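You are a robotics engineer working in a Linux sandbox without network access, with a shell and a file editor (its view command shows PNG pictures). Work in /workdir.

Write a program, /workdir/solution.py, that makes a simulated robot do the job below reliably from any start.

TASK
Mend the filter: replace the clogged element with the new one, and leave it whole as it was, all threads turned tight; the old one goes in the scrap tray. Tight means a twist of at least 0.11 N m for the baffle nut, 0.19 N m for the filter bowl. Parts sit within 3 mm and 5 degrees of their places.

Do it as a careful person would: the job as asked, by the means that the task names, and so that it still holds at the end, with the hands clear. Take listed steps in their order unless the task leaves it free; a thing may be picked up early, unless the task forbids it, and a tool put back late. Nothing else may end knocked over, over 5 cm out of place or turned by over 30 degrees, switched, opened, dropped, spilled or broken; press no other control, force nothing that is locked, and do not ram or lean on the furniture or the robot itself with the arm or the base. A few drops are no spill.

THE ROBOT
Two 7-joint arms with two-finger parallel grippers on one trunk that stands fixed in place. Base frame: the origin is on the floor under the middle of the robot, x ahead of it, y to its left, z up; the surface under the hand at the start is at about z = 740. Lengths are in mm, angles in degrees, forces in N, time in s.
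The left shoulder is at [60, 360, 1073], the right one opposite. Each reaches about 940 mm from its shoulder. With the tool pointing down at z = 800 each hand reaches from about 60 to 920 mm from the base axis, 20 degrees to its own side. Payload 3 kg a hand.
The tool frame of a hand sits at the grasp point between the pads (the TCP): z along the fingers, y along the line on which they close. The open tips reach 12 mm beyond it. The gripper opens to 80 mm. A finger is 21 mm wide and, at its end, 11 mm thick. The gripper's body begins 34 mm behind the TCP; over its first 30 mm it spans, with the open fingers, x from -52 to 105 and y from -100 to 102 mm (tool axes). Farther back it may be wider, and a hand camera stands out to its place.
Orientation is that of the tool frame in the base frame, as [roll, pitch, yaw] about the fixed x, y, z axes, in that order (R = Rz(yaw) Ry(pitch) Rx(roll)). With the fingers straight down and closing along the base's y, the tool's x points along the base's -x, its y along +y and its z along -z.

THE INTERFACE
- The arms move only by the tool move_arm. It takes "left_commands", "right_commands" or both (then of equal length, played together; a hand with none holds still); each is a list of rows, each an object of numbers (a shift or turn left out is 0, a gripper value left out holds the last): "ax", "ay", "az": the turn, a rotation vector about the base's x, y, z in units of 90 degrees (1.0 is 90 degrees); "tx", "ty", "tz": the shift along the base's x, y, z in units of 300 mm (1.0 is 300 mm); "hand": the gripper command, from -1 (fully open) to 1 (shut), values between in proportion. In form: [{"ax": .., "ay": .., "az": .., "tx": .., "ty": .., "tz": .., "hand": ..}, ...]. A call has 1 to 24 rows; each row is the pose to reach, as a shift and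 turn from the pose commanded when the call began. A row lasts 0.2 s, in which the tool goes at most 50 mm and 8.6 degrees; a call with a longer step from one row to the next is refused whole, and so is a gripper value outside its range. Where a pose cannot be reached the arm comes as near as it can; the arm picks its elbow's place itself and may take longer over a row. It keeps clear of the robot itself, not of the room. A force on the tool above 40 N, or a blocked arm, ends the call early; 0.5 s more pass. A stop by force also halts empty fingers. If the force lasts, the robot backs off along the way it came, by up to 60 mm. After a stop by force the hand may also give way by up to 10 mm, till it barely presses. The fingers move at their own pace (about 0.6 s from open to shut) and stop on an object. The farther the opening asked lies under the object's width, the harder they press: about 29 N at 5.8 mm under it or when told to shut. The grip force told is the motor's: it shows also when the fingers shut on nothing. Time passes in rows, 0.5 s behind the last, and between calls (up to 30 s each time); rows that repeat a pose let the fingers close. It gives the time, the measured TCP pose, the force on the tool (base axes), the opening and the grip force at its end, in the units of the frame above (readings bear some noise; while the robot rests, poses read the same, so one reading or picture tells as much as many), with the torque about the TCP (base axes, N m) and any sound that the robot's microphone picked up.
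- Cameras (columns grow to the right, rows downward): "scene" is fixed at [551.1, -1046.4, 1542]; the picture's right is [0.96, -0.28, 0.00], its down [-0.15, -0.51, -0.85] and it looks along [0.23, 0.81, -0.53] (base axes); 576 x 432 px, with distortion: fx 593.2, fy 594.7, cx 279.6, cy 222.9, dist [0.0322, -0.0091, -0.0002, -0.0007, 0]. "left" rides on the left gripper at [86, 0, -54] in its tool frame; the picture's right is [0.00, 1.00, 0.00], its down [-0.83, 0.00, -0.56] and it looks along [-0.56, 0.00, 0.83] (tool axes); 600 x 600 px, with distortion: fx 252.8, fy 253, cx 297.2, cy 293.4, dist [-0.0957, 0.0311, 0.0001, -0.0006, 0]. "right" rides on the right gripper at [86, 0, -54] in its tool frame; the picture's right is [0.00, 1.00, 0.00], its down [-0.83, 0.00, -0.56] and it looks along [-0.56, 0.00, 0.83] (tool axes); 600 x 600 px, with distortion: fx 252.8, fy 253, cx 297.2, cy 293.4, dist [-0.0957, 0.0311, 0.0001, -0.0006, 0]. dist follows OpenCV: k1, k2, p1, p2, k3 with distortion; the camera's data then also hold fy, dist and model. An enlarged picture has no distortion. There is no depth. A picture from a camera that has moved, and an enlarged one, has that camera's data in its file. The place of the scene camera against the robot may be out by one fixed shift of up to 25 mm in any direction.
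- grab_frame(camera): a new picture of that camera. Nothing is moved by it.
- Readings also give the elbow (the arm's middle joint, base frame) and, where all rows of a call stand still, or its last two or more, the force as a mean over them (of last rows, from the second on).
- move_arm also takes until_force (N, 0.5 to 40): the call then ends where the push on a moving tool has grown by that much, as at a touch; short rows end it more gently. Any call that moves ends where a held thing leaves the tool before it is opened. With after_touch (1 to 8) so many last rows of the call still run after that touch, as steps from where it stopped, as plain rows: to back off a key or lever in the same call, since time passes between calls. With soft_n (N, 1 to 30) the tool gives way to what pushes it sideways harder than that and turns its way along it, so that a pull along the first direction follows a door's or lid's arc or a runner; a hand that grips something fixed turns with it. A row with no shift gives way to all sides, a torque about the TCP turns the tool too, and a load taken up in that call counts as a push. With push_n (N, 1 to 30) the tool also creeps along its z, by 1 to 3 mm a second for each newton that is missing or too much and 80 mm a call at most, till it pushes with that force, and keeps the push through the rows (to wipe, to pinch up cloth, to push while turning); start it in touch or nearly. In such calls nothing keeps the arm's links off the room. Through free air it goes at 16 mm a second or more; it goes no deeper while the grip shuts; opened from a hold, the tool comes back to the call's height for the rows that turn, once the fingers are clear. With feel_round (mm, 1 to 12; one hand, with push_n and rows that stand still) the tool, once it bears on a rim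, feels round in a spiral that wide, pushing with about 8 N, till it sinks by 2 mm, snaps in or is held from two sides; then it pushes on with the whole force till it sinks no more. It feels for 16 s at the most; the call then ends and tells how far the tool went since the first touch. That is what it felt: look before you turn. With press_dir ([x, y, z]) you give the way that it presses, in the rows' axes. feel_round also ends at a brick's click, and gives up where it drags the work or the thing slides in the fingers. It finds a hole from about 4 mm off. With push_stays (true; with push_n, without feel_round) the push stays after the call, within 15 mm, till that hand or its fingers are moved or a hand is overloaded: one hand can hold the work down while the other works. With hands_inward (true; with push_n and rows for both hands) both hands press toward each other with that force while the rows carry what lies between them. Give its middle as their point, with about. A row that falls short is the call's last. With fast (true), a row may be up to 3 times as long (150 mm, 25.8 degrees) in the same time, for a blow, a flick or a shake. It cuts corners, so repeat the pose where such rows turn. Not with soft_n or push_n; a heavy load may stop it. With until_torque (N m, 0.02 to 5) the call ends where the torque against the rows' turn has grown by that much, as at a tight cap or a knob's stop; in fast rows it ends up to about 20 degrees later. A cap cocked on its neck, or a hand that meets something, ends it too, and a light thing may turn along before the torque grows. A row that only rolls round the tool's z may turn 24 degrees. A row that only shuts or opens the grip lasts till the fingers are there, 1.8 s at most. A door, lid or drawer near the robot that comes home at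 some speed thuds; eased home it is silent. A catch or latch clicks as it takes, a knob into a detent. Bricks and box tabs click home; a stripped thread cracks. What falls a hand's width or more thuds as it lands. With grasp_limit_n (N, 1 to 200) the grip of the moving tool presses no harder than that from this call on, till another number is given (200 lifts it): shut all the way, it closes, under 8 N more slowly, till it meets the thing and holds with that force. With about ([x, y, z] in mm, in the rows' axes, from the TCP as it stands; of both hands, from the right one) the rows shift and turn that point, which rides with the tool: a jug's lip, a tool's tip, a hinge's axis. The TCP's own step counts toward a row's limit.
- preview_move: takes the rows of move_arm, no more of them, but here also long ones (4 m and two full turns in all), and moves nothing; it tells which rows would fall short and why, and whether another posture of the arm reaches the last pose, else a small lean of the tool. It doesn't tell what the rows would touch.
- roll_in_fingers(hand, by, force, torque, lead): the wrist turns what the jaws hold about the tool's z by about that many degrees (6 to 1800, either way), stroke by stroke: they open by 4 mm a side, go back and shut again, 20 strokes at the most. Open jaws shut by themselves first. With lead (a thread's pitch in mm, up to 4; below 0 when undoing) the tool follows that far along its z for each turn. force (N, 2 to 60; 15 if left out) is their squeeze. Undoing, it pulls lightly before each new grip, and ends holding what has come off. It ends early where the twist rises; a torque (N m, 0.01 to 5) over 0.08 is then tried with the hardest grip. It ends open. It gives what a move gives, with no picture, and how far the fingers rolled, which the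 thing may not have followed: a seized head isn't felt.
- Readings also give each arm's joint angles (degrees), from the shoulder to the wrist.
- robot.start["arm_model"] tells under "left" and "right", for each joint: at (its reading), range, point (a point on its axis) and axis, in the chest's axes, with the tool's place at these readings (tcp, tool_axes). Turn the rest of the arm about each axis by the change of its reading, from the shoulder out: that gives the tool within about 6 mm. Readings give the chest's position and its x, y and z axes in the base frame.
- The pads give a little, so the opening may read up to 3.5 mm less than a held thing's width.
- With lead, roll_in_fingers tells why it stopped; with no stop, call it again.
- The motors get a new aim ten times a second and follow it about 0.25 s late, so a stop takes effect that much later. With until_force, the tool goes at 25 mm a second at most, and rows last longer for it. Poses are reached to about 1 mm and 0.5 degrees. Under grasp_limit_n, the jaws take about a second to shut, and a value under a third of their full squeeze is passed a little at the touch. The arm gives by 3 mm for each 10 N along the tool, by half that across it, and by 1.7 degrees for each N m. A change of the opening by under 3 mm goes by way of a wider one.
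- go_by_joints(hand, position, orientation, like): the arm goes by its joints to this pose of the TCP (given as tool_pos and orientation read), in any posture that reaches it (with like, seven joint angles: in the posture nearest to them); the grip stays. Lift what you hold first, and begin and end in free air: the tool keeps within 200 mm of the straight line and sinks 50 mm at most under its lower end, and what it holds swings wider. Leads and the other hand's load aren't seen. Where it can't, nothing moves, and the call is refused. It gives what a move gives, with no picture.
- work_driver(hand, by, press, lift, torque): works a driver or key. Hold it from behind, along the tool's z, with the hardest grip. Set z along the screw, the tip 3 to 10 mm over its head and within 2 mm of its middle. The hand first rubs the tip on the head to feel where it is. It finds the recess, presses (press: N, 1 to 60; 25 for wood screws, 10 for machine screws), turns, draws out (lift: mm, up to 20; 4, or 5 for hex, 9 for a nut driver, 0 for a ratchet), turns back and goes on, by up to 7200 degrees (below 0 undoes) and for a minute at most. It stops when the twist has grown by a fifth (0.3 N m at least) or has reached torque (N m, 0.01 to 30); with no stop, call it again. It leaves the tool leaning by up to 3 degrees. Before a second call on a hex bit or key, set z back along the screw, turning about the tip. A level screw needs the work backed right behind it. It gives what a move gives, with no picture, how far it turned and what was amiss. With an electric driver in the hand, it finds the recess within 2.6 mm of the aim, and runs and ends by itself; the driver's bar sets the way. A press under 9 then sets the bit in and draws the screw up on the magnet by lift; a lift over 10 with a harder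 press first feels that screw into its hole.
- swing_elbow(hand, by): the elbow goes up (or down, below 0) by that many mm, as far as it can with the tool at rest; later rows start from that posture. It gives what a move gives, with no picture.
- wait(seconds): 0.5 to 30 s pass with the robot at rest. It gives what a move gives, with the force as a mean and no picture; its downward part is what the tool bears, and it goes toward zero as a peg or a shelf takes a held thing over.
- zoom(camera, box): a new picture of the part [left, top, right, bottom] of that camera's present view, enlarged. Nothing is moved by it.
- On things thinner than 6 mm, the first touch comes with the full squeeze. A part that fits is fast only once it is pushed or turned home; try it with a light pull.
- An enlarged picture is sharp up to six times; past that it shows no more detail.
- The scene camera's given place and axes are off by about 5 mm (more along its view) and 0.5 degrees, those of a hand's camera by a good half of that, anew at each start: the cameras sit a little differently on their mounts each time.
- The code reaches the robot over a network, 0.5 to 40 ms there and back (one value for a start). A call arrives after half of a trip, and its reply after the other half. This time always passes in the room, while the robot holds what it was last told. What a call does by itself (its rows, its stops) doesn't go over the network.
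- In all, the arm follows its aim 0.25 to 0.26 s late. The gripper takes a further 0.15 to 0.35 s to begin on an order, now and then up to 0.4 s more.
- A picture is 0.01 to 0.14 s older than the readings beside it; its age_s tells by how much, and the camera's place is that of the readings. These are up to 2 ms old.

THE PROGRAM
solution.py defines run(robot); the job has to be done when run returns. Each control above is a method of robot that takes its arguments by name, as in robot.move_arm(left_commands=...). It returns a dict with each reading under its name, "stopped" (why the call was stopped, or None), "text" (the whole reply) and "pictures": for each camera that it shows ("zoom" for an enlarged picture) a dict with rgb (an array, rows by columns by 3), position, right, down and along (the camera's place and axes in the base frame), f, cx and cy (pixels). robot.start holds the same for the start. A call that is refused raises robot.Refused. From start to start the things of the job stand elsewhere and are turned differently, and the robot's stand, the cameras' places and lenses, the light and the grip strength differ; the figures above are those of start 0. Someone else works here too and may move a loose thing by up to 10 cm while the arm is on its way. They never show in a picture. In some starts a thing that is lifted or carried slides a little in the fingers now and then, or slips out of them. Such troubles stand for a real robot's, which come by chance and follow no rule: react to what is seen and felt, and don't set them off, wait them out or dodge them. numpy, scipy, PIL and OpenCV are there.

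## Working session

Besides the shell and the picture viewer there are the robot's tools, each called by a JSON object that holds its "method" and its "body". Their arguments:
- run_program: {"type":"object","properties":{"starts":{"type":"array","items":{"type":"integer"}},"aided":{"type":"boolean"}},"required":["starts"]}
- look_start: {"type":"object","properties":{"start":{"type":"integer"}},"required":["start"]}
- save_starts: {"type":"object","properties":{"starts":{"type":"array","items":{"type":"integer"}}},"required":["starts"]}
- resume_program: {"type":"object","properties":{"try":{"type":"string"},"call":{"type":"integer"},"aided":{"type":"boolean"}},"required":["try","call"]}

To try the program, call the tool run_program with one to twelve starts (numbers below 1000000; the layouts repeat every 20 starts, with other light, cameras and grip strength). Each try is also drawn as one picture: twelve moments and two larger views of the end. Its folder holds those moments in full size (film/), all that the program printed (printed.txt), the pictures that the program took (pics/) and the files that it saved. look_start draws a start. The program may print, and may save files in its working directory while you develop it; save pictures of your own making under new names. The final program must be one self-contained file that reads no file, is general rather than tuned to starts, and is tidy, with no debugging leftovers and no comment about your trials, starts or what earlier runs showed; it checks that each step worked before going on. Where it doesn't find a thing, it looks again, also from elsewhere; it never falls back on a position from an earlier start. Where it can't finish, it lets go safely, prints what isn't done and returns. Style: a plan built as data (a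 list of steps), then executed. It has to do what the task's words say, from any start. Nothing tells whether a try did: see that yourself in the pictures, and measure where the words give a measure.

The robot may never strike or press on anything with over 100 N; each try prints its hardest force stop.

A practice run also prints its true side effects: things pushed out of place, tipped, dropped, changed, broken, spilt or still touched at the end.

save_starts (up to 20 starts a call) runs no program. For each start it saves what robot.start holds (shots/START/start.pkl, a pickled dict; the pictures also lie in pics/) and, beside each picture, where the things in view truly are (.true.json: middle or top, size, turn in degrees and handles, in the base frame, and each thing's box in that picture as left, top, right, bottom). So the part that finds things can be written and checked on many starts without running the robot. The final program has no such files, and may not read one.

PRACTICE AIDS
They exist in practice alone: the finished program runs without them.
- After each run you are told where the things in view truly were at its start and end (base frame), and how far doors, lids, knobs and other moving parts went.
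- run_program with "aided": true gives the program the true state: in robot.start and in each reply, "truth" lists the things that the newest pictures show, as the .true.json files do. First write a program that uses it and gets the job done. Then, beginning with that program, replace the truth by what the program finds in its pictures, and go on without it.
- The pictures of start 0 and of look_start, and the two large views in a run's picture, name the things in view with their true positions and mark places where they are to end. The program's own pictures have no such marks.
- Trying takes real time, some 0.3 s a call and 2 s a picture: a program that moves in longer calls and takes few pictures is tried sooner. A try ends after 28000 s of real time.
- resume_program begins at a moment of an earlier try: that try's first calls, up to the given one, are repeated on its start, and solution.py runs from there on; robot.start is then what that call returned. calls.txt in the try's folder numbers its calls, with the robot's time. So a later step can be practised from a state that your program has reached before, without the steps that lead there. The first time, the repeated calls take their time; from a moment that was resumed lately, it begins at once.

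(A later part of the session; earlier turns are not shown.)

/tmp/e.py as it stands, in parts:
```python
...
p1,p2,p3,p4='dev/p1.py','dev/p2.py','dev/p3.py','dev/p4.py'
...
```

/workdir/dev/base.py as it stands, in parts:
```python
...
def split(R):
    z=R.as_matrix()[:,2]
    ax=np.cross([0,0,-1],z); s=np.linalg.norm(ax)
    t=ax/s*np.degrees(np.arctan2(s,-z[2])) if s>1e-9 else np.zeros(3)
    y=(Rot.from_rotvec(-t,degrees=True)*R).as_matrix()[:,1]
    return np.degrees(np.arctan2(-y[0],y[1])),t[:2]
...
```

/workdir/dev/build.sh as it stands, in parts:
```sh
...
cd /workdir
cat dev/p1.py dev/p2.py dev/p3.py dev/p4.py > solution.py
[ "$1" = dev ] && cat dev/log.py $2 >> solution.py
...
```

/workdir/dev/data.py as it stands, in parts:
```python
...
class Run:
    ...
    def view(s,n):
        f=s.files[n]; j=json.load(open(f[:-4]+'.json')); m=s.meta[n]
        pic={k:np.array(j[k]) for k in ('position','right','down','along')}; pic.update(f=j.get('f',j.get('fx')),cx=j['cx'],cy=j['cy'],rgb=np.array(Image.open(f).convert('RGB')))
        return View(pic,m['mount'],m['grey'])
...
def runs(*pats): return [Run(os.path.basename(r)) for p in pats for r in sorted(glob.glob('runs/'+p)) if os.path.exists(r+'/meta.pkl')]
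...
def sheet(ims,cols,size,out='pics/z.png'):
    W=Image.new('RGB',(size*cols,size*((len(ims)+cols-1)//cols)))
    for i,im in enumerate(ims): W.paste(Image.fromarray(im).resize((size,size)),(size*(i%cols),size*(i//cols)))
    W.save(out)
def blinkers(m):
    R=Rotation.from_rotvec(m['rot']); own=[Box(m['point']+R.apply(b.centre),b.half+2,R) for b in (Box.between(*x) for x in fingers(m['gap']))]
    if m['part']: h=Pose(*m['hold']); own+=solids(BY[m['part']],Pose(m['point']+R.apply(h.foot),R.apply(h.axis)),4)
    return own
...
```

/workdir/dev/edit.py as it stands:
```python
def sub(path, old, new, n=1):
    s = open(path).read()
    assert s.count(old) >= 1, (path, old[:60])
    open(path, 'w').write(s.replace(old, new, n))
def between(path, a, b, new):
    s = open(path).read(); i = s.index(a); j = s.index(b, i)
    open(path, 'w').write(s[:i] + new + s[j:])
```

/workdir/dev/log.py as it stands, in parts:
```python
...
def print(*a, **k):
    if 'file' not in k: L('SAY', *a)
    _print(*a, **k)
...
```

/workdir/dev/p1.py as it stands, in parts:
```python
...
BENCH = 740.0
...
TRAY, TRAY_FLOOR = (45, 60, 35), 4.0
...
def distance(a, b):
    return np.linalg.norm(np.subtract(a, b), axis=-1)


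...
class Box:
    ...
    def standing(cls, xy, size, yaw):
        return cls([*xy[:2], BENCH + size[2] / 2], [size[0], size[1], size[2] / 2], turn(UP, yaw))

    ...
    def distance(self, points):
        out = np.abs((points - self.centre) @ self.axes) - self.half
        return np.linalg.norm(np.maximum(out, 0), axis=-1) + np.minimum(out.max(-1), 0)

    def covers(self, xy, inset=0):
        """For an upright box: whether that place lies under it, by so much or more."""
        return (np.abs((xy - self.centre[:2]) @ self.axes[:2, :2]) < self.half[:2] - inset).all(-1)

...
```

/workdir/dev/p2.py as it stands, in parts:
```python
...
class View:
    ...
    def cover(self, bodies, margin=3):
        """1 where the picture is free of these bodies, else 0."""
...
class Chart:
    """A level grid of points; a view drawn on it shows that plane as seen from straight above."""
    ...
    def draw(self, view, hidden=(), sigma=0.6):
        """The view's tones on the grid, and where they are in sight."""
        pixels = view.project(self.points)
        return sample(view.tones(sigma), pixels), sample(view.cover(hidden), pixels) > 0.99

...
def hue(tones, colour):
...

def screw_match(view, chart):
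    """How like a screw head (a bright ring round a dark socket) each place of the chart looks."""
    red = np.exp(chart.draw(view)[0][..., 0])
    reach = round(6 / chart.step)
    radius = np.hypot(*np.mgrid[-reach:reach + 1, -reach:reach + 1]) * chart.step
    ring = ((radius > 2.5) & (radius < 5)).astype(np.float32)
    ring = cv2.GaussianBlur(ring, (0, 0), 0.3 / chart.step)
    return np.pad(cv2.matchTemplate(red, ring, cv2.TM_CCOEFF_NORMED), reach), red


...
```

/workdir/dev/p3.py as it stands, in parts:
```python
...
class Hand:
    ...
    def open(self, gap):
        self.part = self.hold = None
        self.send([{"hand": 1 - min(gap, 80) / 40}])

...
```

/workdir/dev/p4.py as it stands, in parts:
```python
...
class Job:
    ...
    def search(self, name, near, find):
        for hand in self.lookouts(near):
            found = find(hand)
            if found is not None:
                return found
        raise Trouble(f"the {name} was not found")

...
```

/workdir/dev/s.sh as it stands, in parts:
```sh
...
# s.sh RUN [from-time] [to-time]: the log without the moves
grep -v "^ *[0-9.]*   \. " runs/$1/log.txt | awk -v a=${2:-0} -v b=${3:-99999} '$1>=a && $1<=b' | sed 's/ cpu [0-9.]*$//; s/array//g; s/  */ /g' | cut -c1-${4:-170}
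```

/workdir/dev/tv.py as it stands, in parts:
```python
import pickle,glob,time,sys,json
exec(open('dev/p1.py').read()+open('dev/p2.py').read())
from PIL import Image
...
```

```bash
cd /workdir; f(){ awk -v a=$2 -v b=$3 '$1>=a && $1<=b' runs/$1/log.txt | sed 's/ cpu [0-9.]*$//; s/array//g; s/  */ /g' | cut -c1-${4:-210}; }; grep -n "SAY\|FORCED" runs/027_start27{2,5}/log.txt | cut -c1-150 | head -14; echo; for s in 272 275; do t=$(grep "did not close" runs/027_start$s/log.txt | awk '{print $1}'); f 027_start$s $(python3 -c "print($t-22, $t+6)"); echo; done
```

```text
runs/027_start272/log.txt:180: 315.8 SAY put the baffle nut on: the fingers did not close on the baffle nut
runs/027_start272/log.txt:201: 358.1 FORCED DROP baffle nut [757.1  44.1 911.8]
runs/027_start272/log.txt:202: 358.1 SAY put the baffle nut on: the baffle nut slipped out of the fingers
runs/027_start272/log.txt:240: 440.8 FORCED DROP baffle nut [626.3 -91.1 818.2]
runs/027_start272/log.txt:241: 440.8 SAY put the baffle nut on: the baffle nut slipped out of the fingers
runs/027_start272/log.txt:399: 676.4 SAY The filter is mended.
runs/027_start275/log.txt:180: 323.6 SAY put the baffle nut on: the fingers did not close on the baffle nut
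runs/027_start275/log.txt:200: 358.5 FORCED DROP baffle nut [766.2 -50.2 901.7]
runs/027_start275/log.txt:201: 358.5 SAY put the baffle nut on: the baffle nut slipped out of the fingers
runs/027_start275/log.txt:297: 512.2 SAY put the baffle nut on: the filter bowl slipped out of the fingers
runs/027_start275/log.txt:303: 515.8 SAY put the baffle nut on: the baffle nut lies where no hand can take it
runs/027_start275/log.txt:349: 611.9 SAY put the baffle nut on: the baffle nut lies where no hand can take it
runs/027_start275/log.txt:410: 752.7 SAY screw the baffle nut tight: the baffle nut is not seen on the filter
runs/027_start275/log.txt:434: 793.8 SAY screw the baffle nut tight: the baffle nut lies where no hand can take it

 294.4 . 158 l 13 [764.0, 50.0, 876.6] [179.7, -0.3, 111.6] F [-0.1, 0.6, 0.8] T -0.01 gap 42.6 
 295.1 . 159 l 1 [764.1, 50.1, 876.9] [179.7, -0.2, 111.7] F [0.0, -0.1, 0.8] T -0.02 gap 42.6 
 295.8 . 160 l 1 [764.1, 50.1, 876.9] [179.7, -0.2, 111.7] F [0.6, -0.8, -0.3] T 0.01 gap 42.6 
 296.7 . 161 l 2 [765.1, 49.7, 876.9] [180.0, 0.1, 111.2] F [0.2, 0.6, 0.5] T -0.04 gap 42.6 
 296.7 height_on_filter new element pic 162 0.81 rise 1.00 (([766., 50., 832.]), 0)
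 296.7 STEP put the baffle nut on
 296.7 can_reach True [668.3 -76.9 756.5 -80. 0. ] [764.9 48.8 870.5 -70. 0. ]
 296.7 choose_grip left [668.3 -76.9 756.5 -80. 0. ] slant -0 (13, 0, 46) -> filter [764.9 48.8]
 299.7 . 164 l 6 [668.2, -76.3, 868.2] [179.9, -0.2, 99.9] F [-0.1, -0.8, 0.7] T 0.0 gap 42.6 
 300.9 . 165 l 1 H-0.15 [668.5, -76.4, 868.3] [179.9, -0.2, 99.9] F [0.1, 0.1, 1.3] T 0.06 gap 45.9 
 300.9 examine baffle nut pic 166 0.68 at [668.7 -77.5 748. ] tip 0 err [-0.3 -1.5 0. ] truetilt 0
 305.4 . 167 l 5 [668.8, -77.6, 802.7] [179.9, -0.2, 99.9] F [0.5, 0.5, 0.1] T -0.02 gap 45.9 
 305.4 examine baffle nut pic 168 0.71 at [669.4 -78.3 748. ] tip 0 err [ 0.4 -2.3 0. ] truetilt 0
 309.3 . 169 l 2 [670.0, -78.1, 787.6] [179.9, -0.2, 99.9] F [0.7, 0.5, 0.2] T 0.05 gap 45.9 
 310.2 . 170 l 2 [670.1, -77.9, 787.7] [-179.8, 0.3, 99.9] F [-0.6, -0.1, 0.0] T 0.0 gap 45.9 
 311.1 . 171 l 2 [668.5, -78.7, 787.6] [179.9, -0.2, 99.9] F [-1.6, 0.2, -0.3] T -0.02 gap 45.9 
 312.1 . 172 l 2 [670.0, -77.8, 787.6] [179.9, -0.2, 99.9] F [-0.7, -0.8, -0.7] T 0.02 gap 45.9 
 314.0 . 173 l 7 {'until_force': 6} [669.6, -79.1, 756.5] [179.9, -0.2, 99.9] F [-0.1, 0.4, -1.0] T -0.01 gap 45.9 
 315.8 . 174 l 1 H1.00 [669.7, -78.4, 756.7] [-180.0, 0.2, 99.9] F [0.5, 0.5, -0.5] T 0.0 gap 0.0 
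 315.8 SAY put the baffle nut on: the fingers did not close on the baffle nut
 316.9 . 175 l 1 H0.00 [669.7, -78.4, 756.7] [-180.0, 0.2, 99.9] F [0.0, -0.2, -0.5] T -0.03 gap 39.8 
 319.2 . 176 l 9 [669.4, -78.2, 935.9] [-180.0, 0.2, 99.9] F [-0.4, -0.6, 1.0] T 0.0 gap 39.8 
 320.3 . 177 r 1 H-0.15 [520.5, -399.7, 1018.7] [179.9, 0.3, -180.0] F [0.5, 0.7, -0.2] T -0.03 gap 45.9 
 320.3 examine baffle nut pic 179 0.69 at [689. -17.2 748. ] tip 0 err [ 0. -1.2 0. ] truetilt 0
 320.3 examine baffle nut pic 180 0.40 at [789.1 12.9 762.4] tip 102 err [100.1 28.9 14.4] truetilt 0
 320.3 examine baffle nut pic 181 0.46 at [779.8 -3.5 762.4] tip 102 err [90.8 12.5 14.4] truetilt 0
 320.3 height_on_filter baffle nut pic 182 0.00 rise -4.00 (([689., -16., 748.]), 0)
 320.3 can_reach True [688.3 -17.3 756.8 10. -12. ] [764.7 49.5 870.8 -70. -12. ]
 320.3 choose_grip left [688.3 -17.3 756.8 10. -12. ] slant -12 (13, 0, 46) -> filter [764.9 48.8]

 301.8 . 159 r 1 [765.1, -50.4, 875.9] [-179.9, 0.1, -111.3] F [0.2, 0.1, 0.7] T -0.03 gap 42.9 
 302.5 . 160 r 1 [765.1, -50.4, 875.8] [-179.9, 0.1, -111.2] F [0.5, 0.0, 0.1] T 0.01 gap 42.9 
 303.4 . 161 r 2 [765.1, -50.3, 875.8] [-179.9, 0.1, -111.2] F [0.3, 0.7, 0.2] T 0.01 gap 42.9 
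 304.4 . 162 r 2 [765.2, -50.4, 876.7] [-179.9, 0.1, -111.2] F [0.2, -0.1, 0.0] T -0.01 gap 42.9 
 304.4 height_on_filter new element pic 163 0.71 rise 0.60 (([765., -49., 832.]), 0)
 304.4 STEP put the baffle nut on
 304.4 can_reach True [ 775.4 -316.1 756.5 60. 0. ] [765.8 -50.4 870.5 70. 0. ]
 304.4 choose_grip right [ 775.4 -316.1 756.5 60. 0. ] slant -0 (13, 0, 46) -> filter [765.8 -50.4]
 308.1 . 165 r 9 [775.7, -315.6, 869.4] [179.7, 0.4, -120.0] F [0.0, 0.0, -0.6] T 0.01 gap 42.9 
 309.3 . 166 r 1 H-0.15 [775.9, -316.3, 869.3] [179.8, 0.3, -120.1] F [-0.5, 0.3, -0.1] T 0.01 gap 46.0 
 309.3 examine baffle nut pic 167 0.68 at [ 775.2 -316.2 748. ] tip 0 err [ 0.2 -0.2 0. ] truetilt 0
 313.6 . 168 r 5 [774.9, -316.1, 803.0] [179.8, 0.3, -120.1] F [0.0, -0.7, -0.1] T -0.03 gap 46.0 
 313.6 examine baffle nut pic 169 0.68 at [ 775.4 -316.4 748. ] tip 0 err [ 0.4 -0.4 0. ] truetilt 0
 317.7 . 170 r 2 [774.7, -316.7, 787.9] [179.8, 0.3, -120.1] F [-0.4, -0.2, 0.2] T 0.05 gap 46.0 
 318.7 . 171 r 2 [775.9, -316.1, 787.0] [179.9, -0.1, -120.1] F [-0.1, 0.2, 0.4] T 0.0 gap 46.0 
 319.6 . 172 r 2 [776.0, -316.4, 788.1] [179.9, -0.1, -120.1] F [0.3, 0.4, 0.1] T 0.0 gap 46.0 
 320.5 . 173 r 2 [775.0, -316.3, 787.8] [179.9, -0.1, -120.1] F [-0.5, -0.7, 0.1] T -0.02 gap 46.0 
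 322.5 . 174 r 7 {'until_force': 6} [774.8, -316.3, 756.6] [179.9, -0.1, -120.1] F [-1.3, -0.5, 0.5] T -0.01 gap 46.0 
 323.6 . 175 r 1 H1.00 [775.0, -316.5, 756.8] [179.9, -0.1, -120.1] F [0.6, -1.1, -0.2] T 0.0 gap 0.0 
 323.6 SAY put the baffle nut on: the fingers did not close on the baffle nut
 325.3 . 176 l 1 H-0.16 [520.3, 400.5, 1019.8] [-179.9, -0.1, -179.9] F [-0.5, -0.5, 0.4] T -0.02 gap 46.1 
 326.6 . 177 r 1 H0.00 [774.9, -316.5, 756.8] [179.9, -0.1, -120.1] F [0.1, -1.1, 0.3] T 0.02 gap 40.1 
 328.9 . 178 r 9 [775.3, -316.7, 934.9] [179.9, -0.1, -120.1] F [0.8, 0.2, 0.1] T 0.01 gap 40.1 
 328.9 examine baffle nut pic 180 0.67 at [ 834.5 -351.7 748. ] tip 0 err [ 1.5 -0.7 0. ] truetilt 0
 328.9 examine baffle nut pic 181 0.39 at [ 779.6 -218.8 754.4] tip 102 err [-53.4 132.2 6.4] truetilt 0
 328.9 height_on_filter baffle nut pic 182 0.00 rise 14.80 (([ 833., -351., 748.]), 0)
 328.9 can_reach True [ 834.5 -351.7 756.5 50. 0. ] [765.8 -50.4 870.5 70. 0. ]
 328.9 choose_grip right [ 834.5 -351.7 756.5 50. 0. ] slant -0 (13, 0, 46) -> filter [765.8 -50.4]
```

```bash
cd /workdir; f(){ awk -v a=$2 -v b=$3 '$1>=a && $1<=b' runs/$1/log.txt | sed 's/ cpu [0-9.]*$//; s/array//g; s/  */ /g' | cut -c1-${4:-260}; }; grep -n "40 N\|above\|backed" runs/027_start277/log.txt | cut -c1-400; grep "SAY\|FORCED\|choose_grip" runs/027_start277/log.txt | cut -c1-170; t=$(grep "held up" runs/027_start273/log.txt | awk '{print $1}'); f 027_start273 $(python3 -c "print($t-25, $t+3)") 420
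```

```text
275: 485.7   . 266 l 1 H1.00  [765.2, 50.9, 864.8] [-179.9, 0.0, -113.5] F [-0.3, 0.6, 0.2] T 0.02 gap 25.9 stops so far: 1, the hardest at 40 N | stopped in row 1 (left hand): the force on the tool passed its limit at 40 N (the readings are from after the stop); the commanded pose is now the measured one
318: 546.5   . 305 l 6  {'until_force': 5} [764.8, 50.4, 876.2] [180.0, 0.0, 109.8] F [1.0, -0.6, 0.1] T -0.05 gap 41.1 stops so far: 1, the hardest at 40 N | stopped in row 5 (left hand): the force on the tool changed by as much as was asked; the commanded pose now lies on the row's line, as far along as the tool got
  78.4 FORCED DROP filter bowl [740.3  86.9 942.5]
  78.4 SAY set the filter bowl aside: the filter bowl slipped out of the fingers
  79.5 choose_grip left [676.9 177.1 764.8 -93.1   0. ] slant 92 (65.5, 0, 62) -> shift [760. 465.] cpu 2.9
 129.2 choose_grip left [ 756.9  458.2  764.  -171.5   40. ] slant -52 (65.5, 0, 62) -> bench [805. 450.] cpu 0.5
 278.6 choose_grip left [765.5  49.1 847.5 -70.    0. ] slant -0 (28, 0, 43) -> tray [805.6 269.7] cpu 8.0
 321.3 choose_grip right [760.9 -38.  771.4  90.  -12. ] slant -12 (28, 0, 43) -> filter [765.5  49.1] cpu 7.1
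 354.8 choose_grip left [ 684.3  -40.4  771.5 -100.     0. ] slant -0 (28, 0, 43) -> filter [765.5  49.1] cpu 0.6
 394.4 choose_grip left [669.7 193.6 756.5 -20.    0. ] slant -0 (13, 0, 46) -> filter [765.5  49.1] cpu 0.5
 516.4 choose_grip left [798.8 455.5 809.  -40.    0. ] slant -0 (65.5, 0, 62) -> filter [765.5  49.1] cpu 0.1
 615.1 SAY The filter is mended.
 460.5 . 228 r 2 [772.0, -73.8, 797.9] [-179.6, -24.2, -70.3] F [-0.4, 0.0, 0.1] T 0.01 gap 42.9 
 461.4 . 229 r 2 [771.2, -73.8, 797.6] [179.8, -24.0, -69.7] F [0.3, -0.2, 1.0] T -0.03 gap 42.9 
 463.2 . 230 r 6 {'until_force': 6} [770.9, -73.4, 772.0] [179.8, -24.0, -69.7] F [0.3, -0.2, 0.4] T 0.02 gap 42.9 
 464.8 . 231 r 1 H1.00 [771.4, -73.8, 772.0] [179.8, -24.0, -69.7] F [-0.7, 0.1, 0.2] T -0.01 gap 21.7 
 468.3 . 232 r 12 [804.2, 70.3, 865.2] [179.8, -24.0, 10.1] F [-0.5, 0.2, -0.1] T 0.02 gap 21.7 
 475.1 . 235 r 24 [520.2, -399.9, 1019.5] [180.0, -0.2, -179.6] F [0.5, 0.4, -0.3] T 0.02 gap 21.7 
 477.9 . 236 l 11 [693.5, 70.4, 991.8] [179.9, -0.1, -179.9] F [0.1, -0.1, -0.1] T -0.01 gap 79.9 
 477.9 check_goal tray [804.9 65.4]
 484.0 . 238 r 24 [686.1, -126.3, 906.2] [-179.9, -14.0, -69.3] F [-0.6, -0.8, -0.1] T 0.01 gap 21.7 
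 484.0 SAY put the clogged element in the scrap tray: the right hand was held up on its way
```

```bash
cd /workdir; f(){ awk -v a=$2 -v b=$3 '$1>=a && $1<=b' runs/$1/log.txt | sed 's/ cpu [0-9.]*$//; s/array//g; s/  */ /g; s/stops so far[^|]*//' | cut -c1-${4:-170}; }; f 027_start277 410 517 | head -70; cat > /tmp/a.py <<'EOF'
exec(open('/workdir/dev/data.py').read())
r=Run('027_start273'); v=r.view(233); m=r.meta[233]; im=v.picture['rgb'].copy(); c=v.cover(blinkers(m)); im2=im.copy(); im2[c==0]=im2[c==0]//2+np.uint8([0,100,0]); sheet([im,im2],2,500)
EOF
python3 /tmp/a.py
```

```text
 410.8 . 223 l 1 H1.00 [669.3, 194.4, 756.7] [179.8, -0.2, 160.2] F [0.4, -0.1, 0.6] T -0.01 gap 25.7 
 414.1 . 224 l 11 [764.4, 48.7, 910.8] [179.6, -0.1, 110.0] F [-1.1, 0.2, -1.7] T -0.02 gap 25.7 
 415.0 . 225 l 2 [764.4, 49.5, 886.5] [179.6, -0.1, 110.1] F [0.0, -0.6, -0.8] T -0.01 gap 25.7 
 415.9 . 226 l 2 [765.4, 50.1, 886.4] [-179.9, -0.1, 110.1] F [-1.0, 0.5, 0.4] T 0.04 gap 25.7 
 416.8 . 227 l 2 [764.1, 50.5, 886.5] [-179.9, -0.1, 110.1] F [0.8, 0.2, 0.2] T 0.01 gap 25.7 
 417.7 . 228 l 2 [763.9, 50.6, 886.6] [-179.9, -0.1, 110.1] F [-0.4, 0.7, 0.2] T -0.03 gap 25.7 
 420.0 . 229 l 9 {'until_force': 5} [765.1, 49.9, 870.7] [-180.0, -0.1, 110.1] F [-0.9, 0.1, 1.1] T 0.0 gap 25.7 stopped in row 9 (left hand): the force on the tool chang
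 420.0 is_down True foot 0.2 true (([765., 50., 862.]), 0)
 421.4 . 230 l 1 H0.06 [764.7, 50.9, 871.0] [-180.0, -0.1, 110.1] F [-0.3, 0.2, -1.0] T -0.01 gap 37.4 
 422.5 . 231 l 3 [763.3, 49.9, 898.2] [-180.0, -0.1, 110.1] F [-0.4, 0.0, 0.3] T -0.01 gap 37.4 
 423.6 . 232 l 1 H-0.15 [763.3, 49.9, 898.1] [-180.0, -0.1, 110.1] F [-0.3, 0.2, -0.3] T -0.01 gap 46.1 
 424.3 . 233 l 1 [763.1, 49.7, 892.9] [-180.0, -0.1, 110.1] F [0.2, -0.2, -0.3] T -0.02 gap 46.1 
 425.0 . 234 l 1 [763.2, 49.7, 892.5] [180.0, -0.1, 111.1] F [-0.3, -0.3, 0.2] T 0.0 gap 46.1 
 425.9 . 235 l 2 [764.2, 50.2, 892.6] [180.0, -0.1, 111.1] F [-0.5, -0.1, 0.0] T -0.02 gap 46.1 
 426.9 . 236 l 2 [765.0, 50.4, 892.5] [-180.0, 0.4, 111.1] F [-0.3, -1.0, 0.4] T -0.01 gap 46.1 
 427.8 . 237 l 2 [765.1, 50.4, 892.6] [180.0, -0.1, 111.1] F [0.2, -0.2, -0.7] T -0.01 gap 46.1 
 427.8 height_on_filter baffle nut pic 238 0.75 rise 6.60 (([765., 50., 862.]), 0)
 427.8 STEP screw the baffle nut tight
 429.1 . 239 l 1 H0.05 [765.1, 50.3, 892.6] [180.0, -0.1, 111.1] F [-0.7, -0.9, 0.8] T 0.02 gap 38.6 
 431.0 . 240 l 7 [764.7, 50.2, 891.8] [-180.0, -0.2, -113.2] F [-0.2, 0.3, -0.4] T -0.05 gap 38.6 
 432.5 . 241 l 5 {'until_force': 8} [765.1, 50.7, 869.8] [180.0, -0.2, -113.7] F [-0.8, 0.5, -0.3] T 0.03 gap 38.6 
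 433.6 . 242 l 1 H1.00 [765.4, 50.6, 869.9] [180.0, -0.2, -113.6] F [1.0, 0.0, 0.4] T -0.03 gap 25.4 
 436.8 . 243 l 13 {'until_torque': 0.22} [764.5, 50.3, 869.2] [-180.0, -0.1, -23.9] F [-5.1, 0.9, -0.5] T -0.05 gap 25.4 
 438.3 . 244 l 1 H0.05 [764.5, 50.4, 869.2] [-180.0, -0.1, -24.1] F [-0.2, 0.3, 0.3] T 0.03 gap 37.1 
 441.4 . 245 l 13 [764.8, 49.9, 869.5] [-179.8, -0.1, -113.4] F [0.1, 0.8, -0.3] T 0.0 gap 37.1 
 442.5 . 246 l 1 H1.00 [764.8, 50.0, 869.2] [179.8, 0.3, -113.6] F [-2.8, 0.1, 0.3] T 0.01 gap 25.6 
 445.6 . 247 l 13 {'until_torque': 0.22} [765.0, 49.9, 868.2] [179.9, 0.0, -24.1] F [-2.3, -0.5, 0.0] T 0.0 gap 25.1 
 446.7 . 248 l 1 H0.05 [765.7, 50.5, 869.0] [179.9, 0.0, -23.6] F [0.4, -0.9, 0.3] T -0.01 gap 37.6 
 449.9 . 249 l 13 [764.8, 49.9, 868.7] [179.8, 0.2, -113.3] F [-0.3, 0.4, 0.1] T -0.01 gap 37.6 
 451.0 . 250 l 1 H1.00 [765.1, 50.5, 868.0] [179.9, 0.2, -113.9] F [1.3, -0.9, 0.3] T 0.04 gap 25.6 
 454.2 . 251 l 13 {'until_torque': 0.22} [764.5, 50.3, 867.3] [179.8, 0.0, -24.3] F [-3.2, -0.6, -0.7] T 0.01 gap 25.6 
 455.6 . 252 l 1 H0.05 [765.5, 50.7, 867.4] [179.8, 0.0, -23.8] F [-0.5, 0.7, 0.4] T 0.0 gap 37.8 
 458.7 . 253 l 13 [765.4, 50.2, 867.8] [-180.0, 0.0, -113.1] F [0.0, -1.0, 0.2] T -0.01 gap 37.8 
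 459.8 . 254 l 1 H1.00 [765.0, 50.1, 867.5] [179.9, 0.0, -113.9] F [0.1, 0.7, 0.1] T 0.01 gap 25.4 
 462.9 . 255 l 13 {'until_torque': 0.22} [764.9, 50.0, 866.7] [179.9, 0.0, -24.2] F [-5.0, 0.3, 0.8] T 0.03 gap 25.5 
 464.5 . 256 l 1 H0.05 [764.9, 50.1, 866.7] [179.9, 0.0, -24.4] F [0.3, -1.0, 0.4] T 0.0 gap 37.4 
 467.6 . 257 l 13 [765.0, 50.5, 866.8] [-179.9, -0.1, -113.1] F [-0.1, -0.1, -0.3] T -0.02 gap 37.4 
 468.7 . 258 l 1 H1.00 [765.0, 50.2, 866.7] [179.8, 0.2, -113.6] F [-0.4, 0.8, -0.4] T 0.0 gap 25.5 
 471.8 . 259 l 13 {'until_torque': 0.22} [764.8, 50.1, 866.2] [179.8, 0.1, -23.9] F [-2.3, -2.4, -0.1] T -0.02 gap 25.5 
 472.9 . 260 l 1 H0.05 [765.9, 50.7, 866.1] [179.8, 0.2, -23.9] F [0.6, 1.0, 0.4] T -0.01 gap 37.5 
 476.0 . 261 l 13 [764.9, 50.7, 866.4] [179.8, -0.1, -113.3] F [0.5, -0.3, -0.2] T -0.03 gap 37.5 
 477.3 . 262 l 1 H1.00 [765.1, 50.2, 866.4] [179.8, -0.1, -113.5] F [1.9, -1.9, -0.2] T 0.0 gap 25.7 
 480.4 . 263 l 13 {'until_torque': 0.22} [764.7, 50.1, 865.5] [179.8, -0.1, -24.0] F [-0.2, 0.5, 2.8] T -0.03 gap 25.7 
 481.5 . 264 l 1 H0.05 [765.0, 50.2, 864.4] [179.8, -0.1, -23.8] F [0.0, 0.2, 0.0] T -0.02 gap 37.4 
 484.7 . 265 l 13 [765.5, 51.0, 864.1] [-179.9, 0.0, -113.4] F [0.1, -0.6, -0.2] T 0.0 gap 37.4 
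 485.7 . 266 l 1 H1.00 [765.2, 50.9, 864.8] [-179.9, 0.0, -113.5] F [-0.3, 0.6, 0.2] T 0.02 gap 25.9 | stopped in row 1 (left hand): the force on the tool passed its limi
 488.8 . 267 l 13 {'until_torque': 0.22} [764.0, 50.4, 864.1] [-179.9, -0.1, -24.1] F [-8.3, 0.9, 0.7] T 0.0 gap 25.9 
 490.3 . 268 l 1 H0.05 [764.1, 50.5, 864.1] [-179.9, -0.2, -24.3] F [0.4, -0.7, -0.6] T -0.02 gap 37.7 
 493.4 . 269 l 13 [765.3, 50.2, 863.7] [-179.9, -0.1, -113.1] F [0.5, -0.1, -0.1] T -0.01 gap 37.7 
 494.6 . 270 l 1 H1.00 [764.9, 50.2, 863.9] [180.0, -0.1, -113.5] F [-0.7, 1.0, 0.8] T -0.02 gap 26.0 
 497.3 . 271 l 11 {'until_torque': 0.22} [764.8, 49.9, 863.4] [179.9, -0.1, 16.3] F [-0.8, -2.9, -1.3] T 0.03 gap 26.0 
 498.4 . 272 l 1 H0.05 [765.3, 50.5, 863.7] [179.9, -0.1, 16.3] F [-0.9, 0.6, 1.0] T -0.01 gap 37.7 
 501.1 . 273 l 11 [765.7, 50.7, 863.0] [-179.9, -0.2, -112.8] F [-0.5, 0.9, 1.2] T 0.02 gap 37.7 
 502.2 . 274 l 1 H1.00 [765.3, 50.8, 863.0] [-179.9, -0.2, -113.4] F [-2.2, 1.2, 1.2] T -0.01 gap 25.5 
 502.9 . 275 l 1 [765.4, 50.7, 863.0] [-179.9, -0.2, -121.4] F [-1.2, 0.3, 0.2] T -0.03 gap 25.5 
 503.6 . 276 l 1 [765.5, 50.6, 862.9] [-179.9, -0.3, -129.6] F [-4.2, 0.8, 2.5] T -0.04 gap 25.5 
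 504.3 . 277 l 1 [765.6, 50.5, 862.9] [-179.9, -0.2, -137.5] F [0.5, 0.7, 0.0] T -0.04 gap 25.5 
 505.1 . 278 l 1 [765.7, 50.4, 862.9] [-179.9, -0.2, -145.7] F [2.2, -1.3, -1.5] T 0.0 gap 25.5 
 505.8 . 279 l 1 [765.7, 50.3, 862.9] [-179.9, -0.2, -153.3] F [-3.2, -0.7, -0.4] T 0.09 gap 25.5 
 506.6 . 280 l 1 [765.8, 50.2, 862.9] [-179.9, -0.2, -161.4] F [0.8, 0.5, 0.7] T 0.1 gap 25.5 
 507.4 . 281 l 1 [765.9, 50.3, 863.2] [-179.8, -0.1, -168.9] F [2.9, -2.8, 0.3] T 0.26 gap 25.5 
 508.1 . 282 l 1 [765.9, 50.2, 863.2] [-179.8, -0.1, -171.8] F [1.3, -1.7, -0.2] T 0.34 gap 25.5 
 508.1 nip_up True rise 0.00 yaw 76
 510.0 . 283 l 1 H-0.15 [765.9, 50.2, 863.2] [-179.9, -0.1, -171.9] F [-0.7, 0.0, 0.5] T 0.02 gap 46.3 
 511.1 . 284 l 3 [765.3, 51.1, 891.5] [-179.9, -0.1, -172.4] F [-0.2, 0.0, 0.1] T 0.0 gap 46.3 
 513.6 . 285 l 10 [765.5, 51.0, 891.7] [179.9, 0.0, 111.3] F [0.5, -0.3, 0.2] T 0.01 gap 46.3 
 514.5 . 286 l 2 [764.7, 50.4, 891.9] [179.9, 0.0, 111.5] F [0.7, 0.1, -0.2] T 0.01 gap 46.3 
 515.5 . 287 l 2 [764.7, 50.4, 891.8] [179.9, 0.0, 111.5] F [0.7, -0.3, -0.9] T 0.05 gap 46.3 
 516.4 . 288 l 2 [764.7, 49.5, 892.2] [-179.7, 0.0, 111.2] F [0.4, -0.5, 0.3] T -0.01 gap 46.3 
 516.4 height_on_filter baffle nut pic 289 0.74 rise 0.00 (([765., 50., 856.]), 0)
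```

View /workdir/pics/z.png

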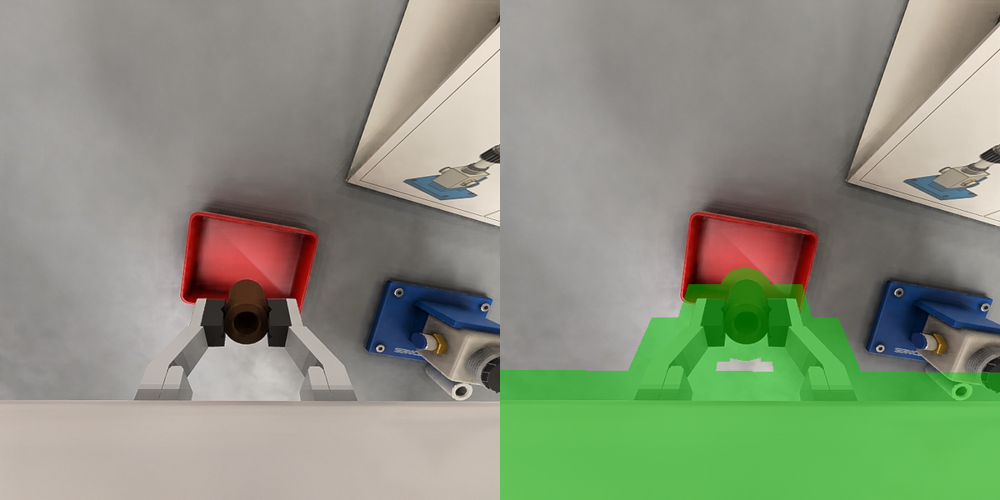

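```bash
cd /workdir; cat > /tmp/ed.py <<'EOF'
exec(open('dev/edit.py').read())
B,D='dev/p2.py','dev/p4.py'
sub(B,"def screw_match(",'''def shows_tray(view, xy, yaw, hidden):
    """Whether the picture is red all along what it shows of the tray's walls, if that is there."""
    chart, tray = Chart(xy, (80, 80), 1.5, BENCH + TRAY[2]), Box.standing(xy, TRAY, yaw)
    tones, seen = chart.draw(view, hidden)
    walls = tray.covers(chart.points[..., :2], 5) & ~tray.covers(chart.points[..., :2], 11)
    return (hue(tones, "red") & walls & seen).sum() > 0.9 * max((walls & seen).sum(), walls.sum() / 2)


def screw_match(''')
EOF
python3 /tmp/ed.py
cat > /tmp/a.py <<'EOF'
exec(open('/workdir/dev/data.py').read())
Z=[]
for f in glob.glob('runs/02[1-7]_*/log.txt'):
    L=open(f).read().split('\n')
    for i,l in enumerate(L):
        if 'nip_up True rise 0.00' in l:
            z=[float(re.search(r'\[[-\d.]+, [-\d.]+, ([\d.]+)\]',x)[1]) for x in L[:i] if 'H1.00' in x][-1]
            if z<867: Z.append(z)
Z=np.array(Z); print(len(Z),np.percentile(Z,[0,2,10,50,90,100]))
for r in runs('026_*','027_*'):
    for n,m in r.meta.items():
        if m['part']=='clogged element' and 'scrap tray' in m['truth'] and n in r.files:
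            t=m['truth']['scrap tray']; c=np.array((t.get('centre') or t.get('top'))[:2])
            if distance(m['point'][:2],c)>30: continue
            v=r.view(n); hid=blinkers(m); o=[]
            for d in ([0,0],[3,3],[-3,-3],[15,0],[-15,0],[0,15],[0,-15],[30,0],[-30,0]):
                xy=c+d; chart, tray = Chart(xy, (80, 80), 1.5, BENCH + TRAY[2]), Box.standing(xy, TRAY, 0)
                tones, seen = chart.draw(v, hid); walls = tray.covers(chart.points[..., :2], 5) & ~tray.covers(chart.points[..., :2], 11)
                o.append(round((hue(tones, "red") & walls & seen).sum()/(walls&seen).sum(),2))
                if d==[0,0]: vis=(walls&seen).sum()/walls.sum()
            print(r.run,n,'vis %.2f'%vis,*o)
EOF
python3 /tmp/a.py
```

```text
70 [863.  863.2 863.5 864.3 865.  866.1]
026_start260 134 vis 1.00 1.0 0.96 1.0 0.69 0.92 0.74 0.74 0.67 0.6
026_start261 124 vis 1.00 1.0 1.0 1.0 0.66 0.88 0.75 0.74 0.66 0.6
026_start262 132 vis 0.98 1.0 1.0 1.0 0.77 0.82 0.75 0.73 0.69 0.6
026_start263 151 vis 1.00 1.0 1.0 1.0 0.66 0.89 0.75 0.73 0.58 0.58
026_start264 120 vis 1.00 1.0 0.99 1.0 0.75 0.69 0.74 0.75 0.7 0.59
026_start265 131 vis 1.00 1.0 1.0 1.0 0.68 0.85 0.74 0.75 0.69 0.6
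026_start266 124 vis 1.00 1.0 1.0 1.0 0.77 0.74 0.75 0.73 0.7 0.59
026_start267 130 vis 1.00 1.0 1.0 1.0 0.76 0.78 0.74 0.75 0.7 0.6
026_start268 125 vis 1.00 1.0 1.0 1.0 0.77 0.77 0.74 0.75 0.7 0.59
026_start269 127 vis 1.00 1.0 1.0 1.0 0.66 0.88 0.74 0.75 0.58 0.56
026_start270 122 vis 0.89 1.0 0.99 1.0 0.78 0.87 0.71 0.71 0.73 0.6
026_start271 122 vis 1.00 1.0 1.0 1.0 0.77 0.81 0.74 0.76 0.7 0.59
027_start272 120 vis 1.00 1.0 0.99 1.0 0.76 0.66 0.74 0.75 0.7 0.59
027_start273 233 vis 0.59 0.8 0.86 0.8 0.52 0.69 0.34 0.37 0.45 0.66
027_start273 269 vis 0.91 1.0 1.0 1.0 0.79 0.81 0.71 0.73 0.7 0.6
027_start274 149 vis 0.90 1.0 1.0 1.0 0.79 0.75 0.71 0.72 0.7 0.6
027_start275 131 vis 1.00 1.0 1.0 1.0 0.77 0.77 0.74 0.75 0.7 0.59
027_start276 177 vis 1.00 1.0 1.0 1.0 0.69 0.89 0.76 0.74 0.69 0.61
027_start277 159 vis 0.87 1.0 1.0 1.0 0.79 0.7 0.71 0.71 0.74 0.59
027_start278 127 vis 1.00 1.0 1.0 1.0 0.69 0.88 0.74 0.74 0.68 0.6
027_start279 120 vis 0.94 1.0 0.99 1.0 0.76 0.83 0.73 0.72 0.68 0.61
027_start281 200 vis 1.00 1.0 0.99 1.0 0.76 0.82 0.74 0.74 0.68 0.6
027_start283 125 vis 1.00 1.0 1.0 0.99 0.66 0.88 0.74 0.74 0.58 0.55
027_start287 125 vis 0.96 1.0 1.0 1.0 0.77 0.71 0.75 0.73 0.69 0.59
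027_start301 131 vis 0.88 1.0 0.98 1.0 0.78 0.86 0.71 0.71 0.69 0.6
```

```bash
cd /workdir && ls dev && wc -l dev/p[1-4].py && cat dev/build.sh && cat dev/edit.py && cat dev/p1.py
```

```text
base.py
build.sh
cfg.py
cover.py
data.py
e1.py
e2.py
e3.py
e4.py
e5.py
e6.py
edit.py
lint.py
log.py
moves.py
p1.py
p2.py
p3.py
p4.py
pic.py
plan.py
plan2.py
plan3.py
reg.py
s.sh
sheet.py
slips.py
spots.py
stats.py
t1.py
t2.py
t3.py
tq.py
tv.py
x0.py
x1.py
x2.py
x3.py
x4.py
x5.py
x6.py
x7.py
  218 dev/p1.py
  401 dev/p2.py
  244 dev/p3.py
  800 dev/p4.py
 1663 total
#!/bin/sh
# build.sh final | dev [extra]
cd /workdir
cat dev/p1.py dev/p2.py dev/p3.py dev/p4.py > solution.py
[ "$1" = dev ] && cat dev/log.py $2 >> solution.py
python3 -m py_compile solution.py && rm -rf __pycache__ && wc -l solution.py
def sub(path, old, new, n=1):
    s = open(path).read()
    assert s.count(old) >= 1, (path, old[:60])
    open(path, 'w').write(s.replace(old, new, n))
def between(path, a, b, new):
    s = open(path).read(); i = s.index(a); j = s.index(b, i)
    open(path, 'w').write(s[:i] + new + s[j:])
"""Change the element of an air filter that is bolted, bowl up, to a service stand.

Lengths are in mm, angles in degrees, forces in N and twists in N m. A round part's pose is the
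middle of its foot and the unit vector of its axis. PLAN, at the end, lists the steps of the job.
"""
from collections import namedtuple
from contextlib import suppress
from dataclasses import dataclass
from functools import lru_cache
from itertools import chain, product

import cv2
import numpy as np
from scipy.ndimage import binary_dilation
from scipy.optimize import least_squares
from scipy.spatial.transform import Rotation

# ----------------------------------------------------------------------------- the things

BENCH = 740.0
UP = np.array([0.0, 0.0, 1.0])

Pose = namedtuple("Pose", "foot axis")
# aim is the twist to which the thread is tightened, a good margin over the least that is asked.
Thread = namedtuple("Thread", "pitch length aim")


@dataclass(frozen=True)
class Part:
    name: str
    colour: str
    drums: tuple  # (radius, from, to) along the axis, from the foot
    bore: float  # radius of the hole that shows in the end faces
    width: float  # where the pads take it
    grip: float  # height of the pads' middle over the foot
    seat: float  # height of the foot over the bench when fitted
    mouth: float  # height over the bench that the foot must clear to come off
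    rests: tuple  # (angle of the axis from upright, height of the foot) when left on a flat
    steady: float  # the angle from upright from which it is sure to right itself
    thread: Thread = None

    @property
    def height(self):
        return self.drums[-1][2]

    @property
    def radius(self):
        return self.drums[0][0]

    @property
    def perch(self):
        """Height of the foot over the bench when put on the filter, before any screwing."""
        return self.seat + (self.thread.length if self.thread else 0)

    @property
    def opening(self):
        return round(self.width + 20)

    @property
    def thinnest(self):
        """The least that the opening reads while the part is between the pads."""
        return min(self.width, self.height) - 4.5

    @property
    def middle(self):
        """Height of the middle of what is not see-through."""
        return self.drums[0][2] / 2 if self.height > 50 else self.height / 2


TUBE = dict(drums=((11.4, 0, 32),), bore=6.6, width=23, grip=20.5, seat=76, mouth=118,
            rests=((0, 0), (90, 11.5)), steady=16)
OLD = Part("clogged element", "brown", **TUBE)
NEW = Part("new element", "white", **TUBE)
NUT = Part("baffle nut", "black", ((16, 0, 2.5), (12.8, 2.5, 16)), bore=3.5, width=26, grip=13,
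           seat=108, mouth=118, rests=((0, 0), (102.5, 16.1), (180, 16)), steady=40,
           thread=Thread(pitch=1.0, length=6.0, aim=0.22))
BOWL = Part("filter bowl", "black", ((23.2, 0, 20), (21, 20, 73), (5.3, 88, 92), (3.6, 92, 100)),
            bore=0, width=42, grip=65.5, seat=62, mouth=124, rests=((0, 0), (92.5, 24.2)), steady=8,
            thread=Thread(pitch=1.5, length=4.5, aim=0.3))

# The four screws of the stand's plate, from the filter's axis.
SCREWS = np.array([[-35, -50, 0], [-35, 50, 0], [35, 50, 0], [35, -50, 0]], float)
SCREW_TOP = 11.4
PLATE, HEAD, PORTS = (45, 60, 8), (33, 26, 62), (11, 52, 54)  # half length, half width, height
TRAY, TRAY_FLOOR = (45, 60, 35), 4.0
BOARD_WIDTH, BOARD_FACE, BOARD_LEAN = 420, 297, 27


class Trouble(Exception):
    """A step did not work."""


class Slip(Exception):
    """A carried part has left the fingers, above xy."""

    def __init__(self, part, xy):
        super().__init__(f"the {part.name} slipped out of the fingers")
        self.part, self.xy = part, xy


# ----------------------------------------------------------------------------- geometry

def unit(v):
    return v / (np.linalg.norm(v, axis=-1, keepdims=True) + 1e-12)


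def distance(a, b):
    return np.linalg.norm(np.subtract(a, b), axis=-1)


def turn(axis, degrees):
    return Rotation.from_rotvec(np.multiply.outer(degrees, axis), degrees=True)


def wrap(degrees):
    return (degrees + 180) % 360 - 180


def angle_between(a, b):
    return np.degrees(np.arccos(np.clip(np.dot(unit(a), unit(b)), -1, 1)))


def heading(v):
    return np.degrees(np.arctan2(v[..., 1], v[..., 0]))


def direction(tip, toward):
    """The unit vector that leans from upright by tip, toward that heading."""
    tip, toward = np.broadcast_arrays(np.radians(tip), np.radians(toward))
    return np.stack([np.sin(tip) * np.cos(toward), np.sin(tip) * np.sin(toward), np.cos(tip)], -1)


def upright(xy, z=BENCH):
    return Pose(np.r_[xy[:2], z], UP)


def is_lying(pose):
    return abs(pose.axis[2]) < 0.9


def middle_of(part, pose):
    return pose.foot + part.middle * pose.axis


def end_for_end(part, pose):
    return Pose(pose.foot + part.height * pose.axis, -pose.axis)


class Box:
    def __init__(self, centre, half, rotation=Rotation.identity()):
        self.centre, self.half = np.array(centre, float), np.array(half, float)
        self.axes = rotation.as_matrix()

    @classmethod
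    def standing(cls, xy, size, yaw):
        return cls([*xy[:2], BENCH + size[2] / 2], [size[0], size[1], size[2] / 2], turn(UP, yaw))

    @classmethod
    def between(cls, low, high):
        return cls(np.add(low, high) / 2, np.abs(np.subtract(high, low)) / 2)

    def distance(self, points):
        out = np.abs((points - self.centre) @ self.axes) - self.half
        return np.linalg.norm(np.maximum(out, 0), axis=-1) + np.minimum(out.max(-1), 0)

    def covers(self, xy, inset=0):
        """For an upright box: whether that place lies under it, by so much or more."""
        return (np.abs((xy - self.centre[:2]) @ self.axes[:2, :2]) < self.half[:2] - inset).all(-1)

    def skin(self, spacing=1e9):
        """Points on the surface; by default just the corners."""
        ticks = [np.linspace(-1, 1, int(np.ceil(2 * h / spacing)) + 1) for h in self.half]
        grid = np.array(list(product(*ticks)))
        return self.centre + (grid[np.abs(grid).max(1) == 1] * self.half) @ self.axes.T


class Drum:
    def __init__(self, pose, radius, low, high):
        self.centre = pose.foot + pose.axis * (low + high) / 2
        self.axis, self.radius, self.half = pose.axis, radius, (high - low) / 2

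    def distance(self, points):
        rel = points - self.centre
        along = rel @ self.axis
        across = distance(rel, along[..., None] * self.axis) - self.radius
        along = np.abs(along) - self.half
        outside = np.hypot(np.maximum(along, 0), np.maximum(across, 0))
        return outside + np.minimum(np.maximum(along, across), 0)

    def skin(self, spacing=1e9):
        side = unit(np.cross(self.axis, [0.3, 0.9, 0.1]))
        ring = turn(self.axis, np.arange(0, 360, 30)).apply(side) * self.radius
        levels = np.linspace(-self.half, self.half, int(np.ceil(2 * self.half / spacing)) + 1)
        return np.concatenate([self.centre + ring + self.axis * h for h in levels])


def solids(part, pose, margin=0):
    return [Drum(pose, radius + margin, low - margin, high + margin)
            for radius, low, high in part.drums]


def has_room(part, pose, obstacles):
    """For one pose or many: whether the part could be there without standing in something else."""
    return np.all([body.distance(drum.centre) > min(drum.radius, drum.half) - 9
                   for body, drum in product(obstacles, solids(part, pose))], axis=0)


def stand_solids(xy, yaw):
    foot = upright(xy)
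    return ([Box.standing(xy, size, yaw) for size in (PLATE, HEAD, PORTS)]
            + [Drum(foot, 20, 62, 76), Drum(foot, 5.5, 76, 118)])


def tray_solids(xy, yaw):
    (a, b, height), spin = TRAY, turn(UP, yaw)
    walls = [((side * (a - 3), 0, 0), (3, b, height)) for side in (-1, 1)]
    walls += [((0, side * (b - 3), 0), (a, 3, height)) for side in (-1, 1)]
    return [Box.standing(xy + spin.apply(offset)[:2], size, yaw) for offset, size in walls]
```

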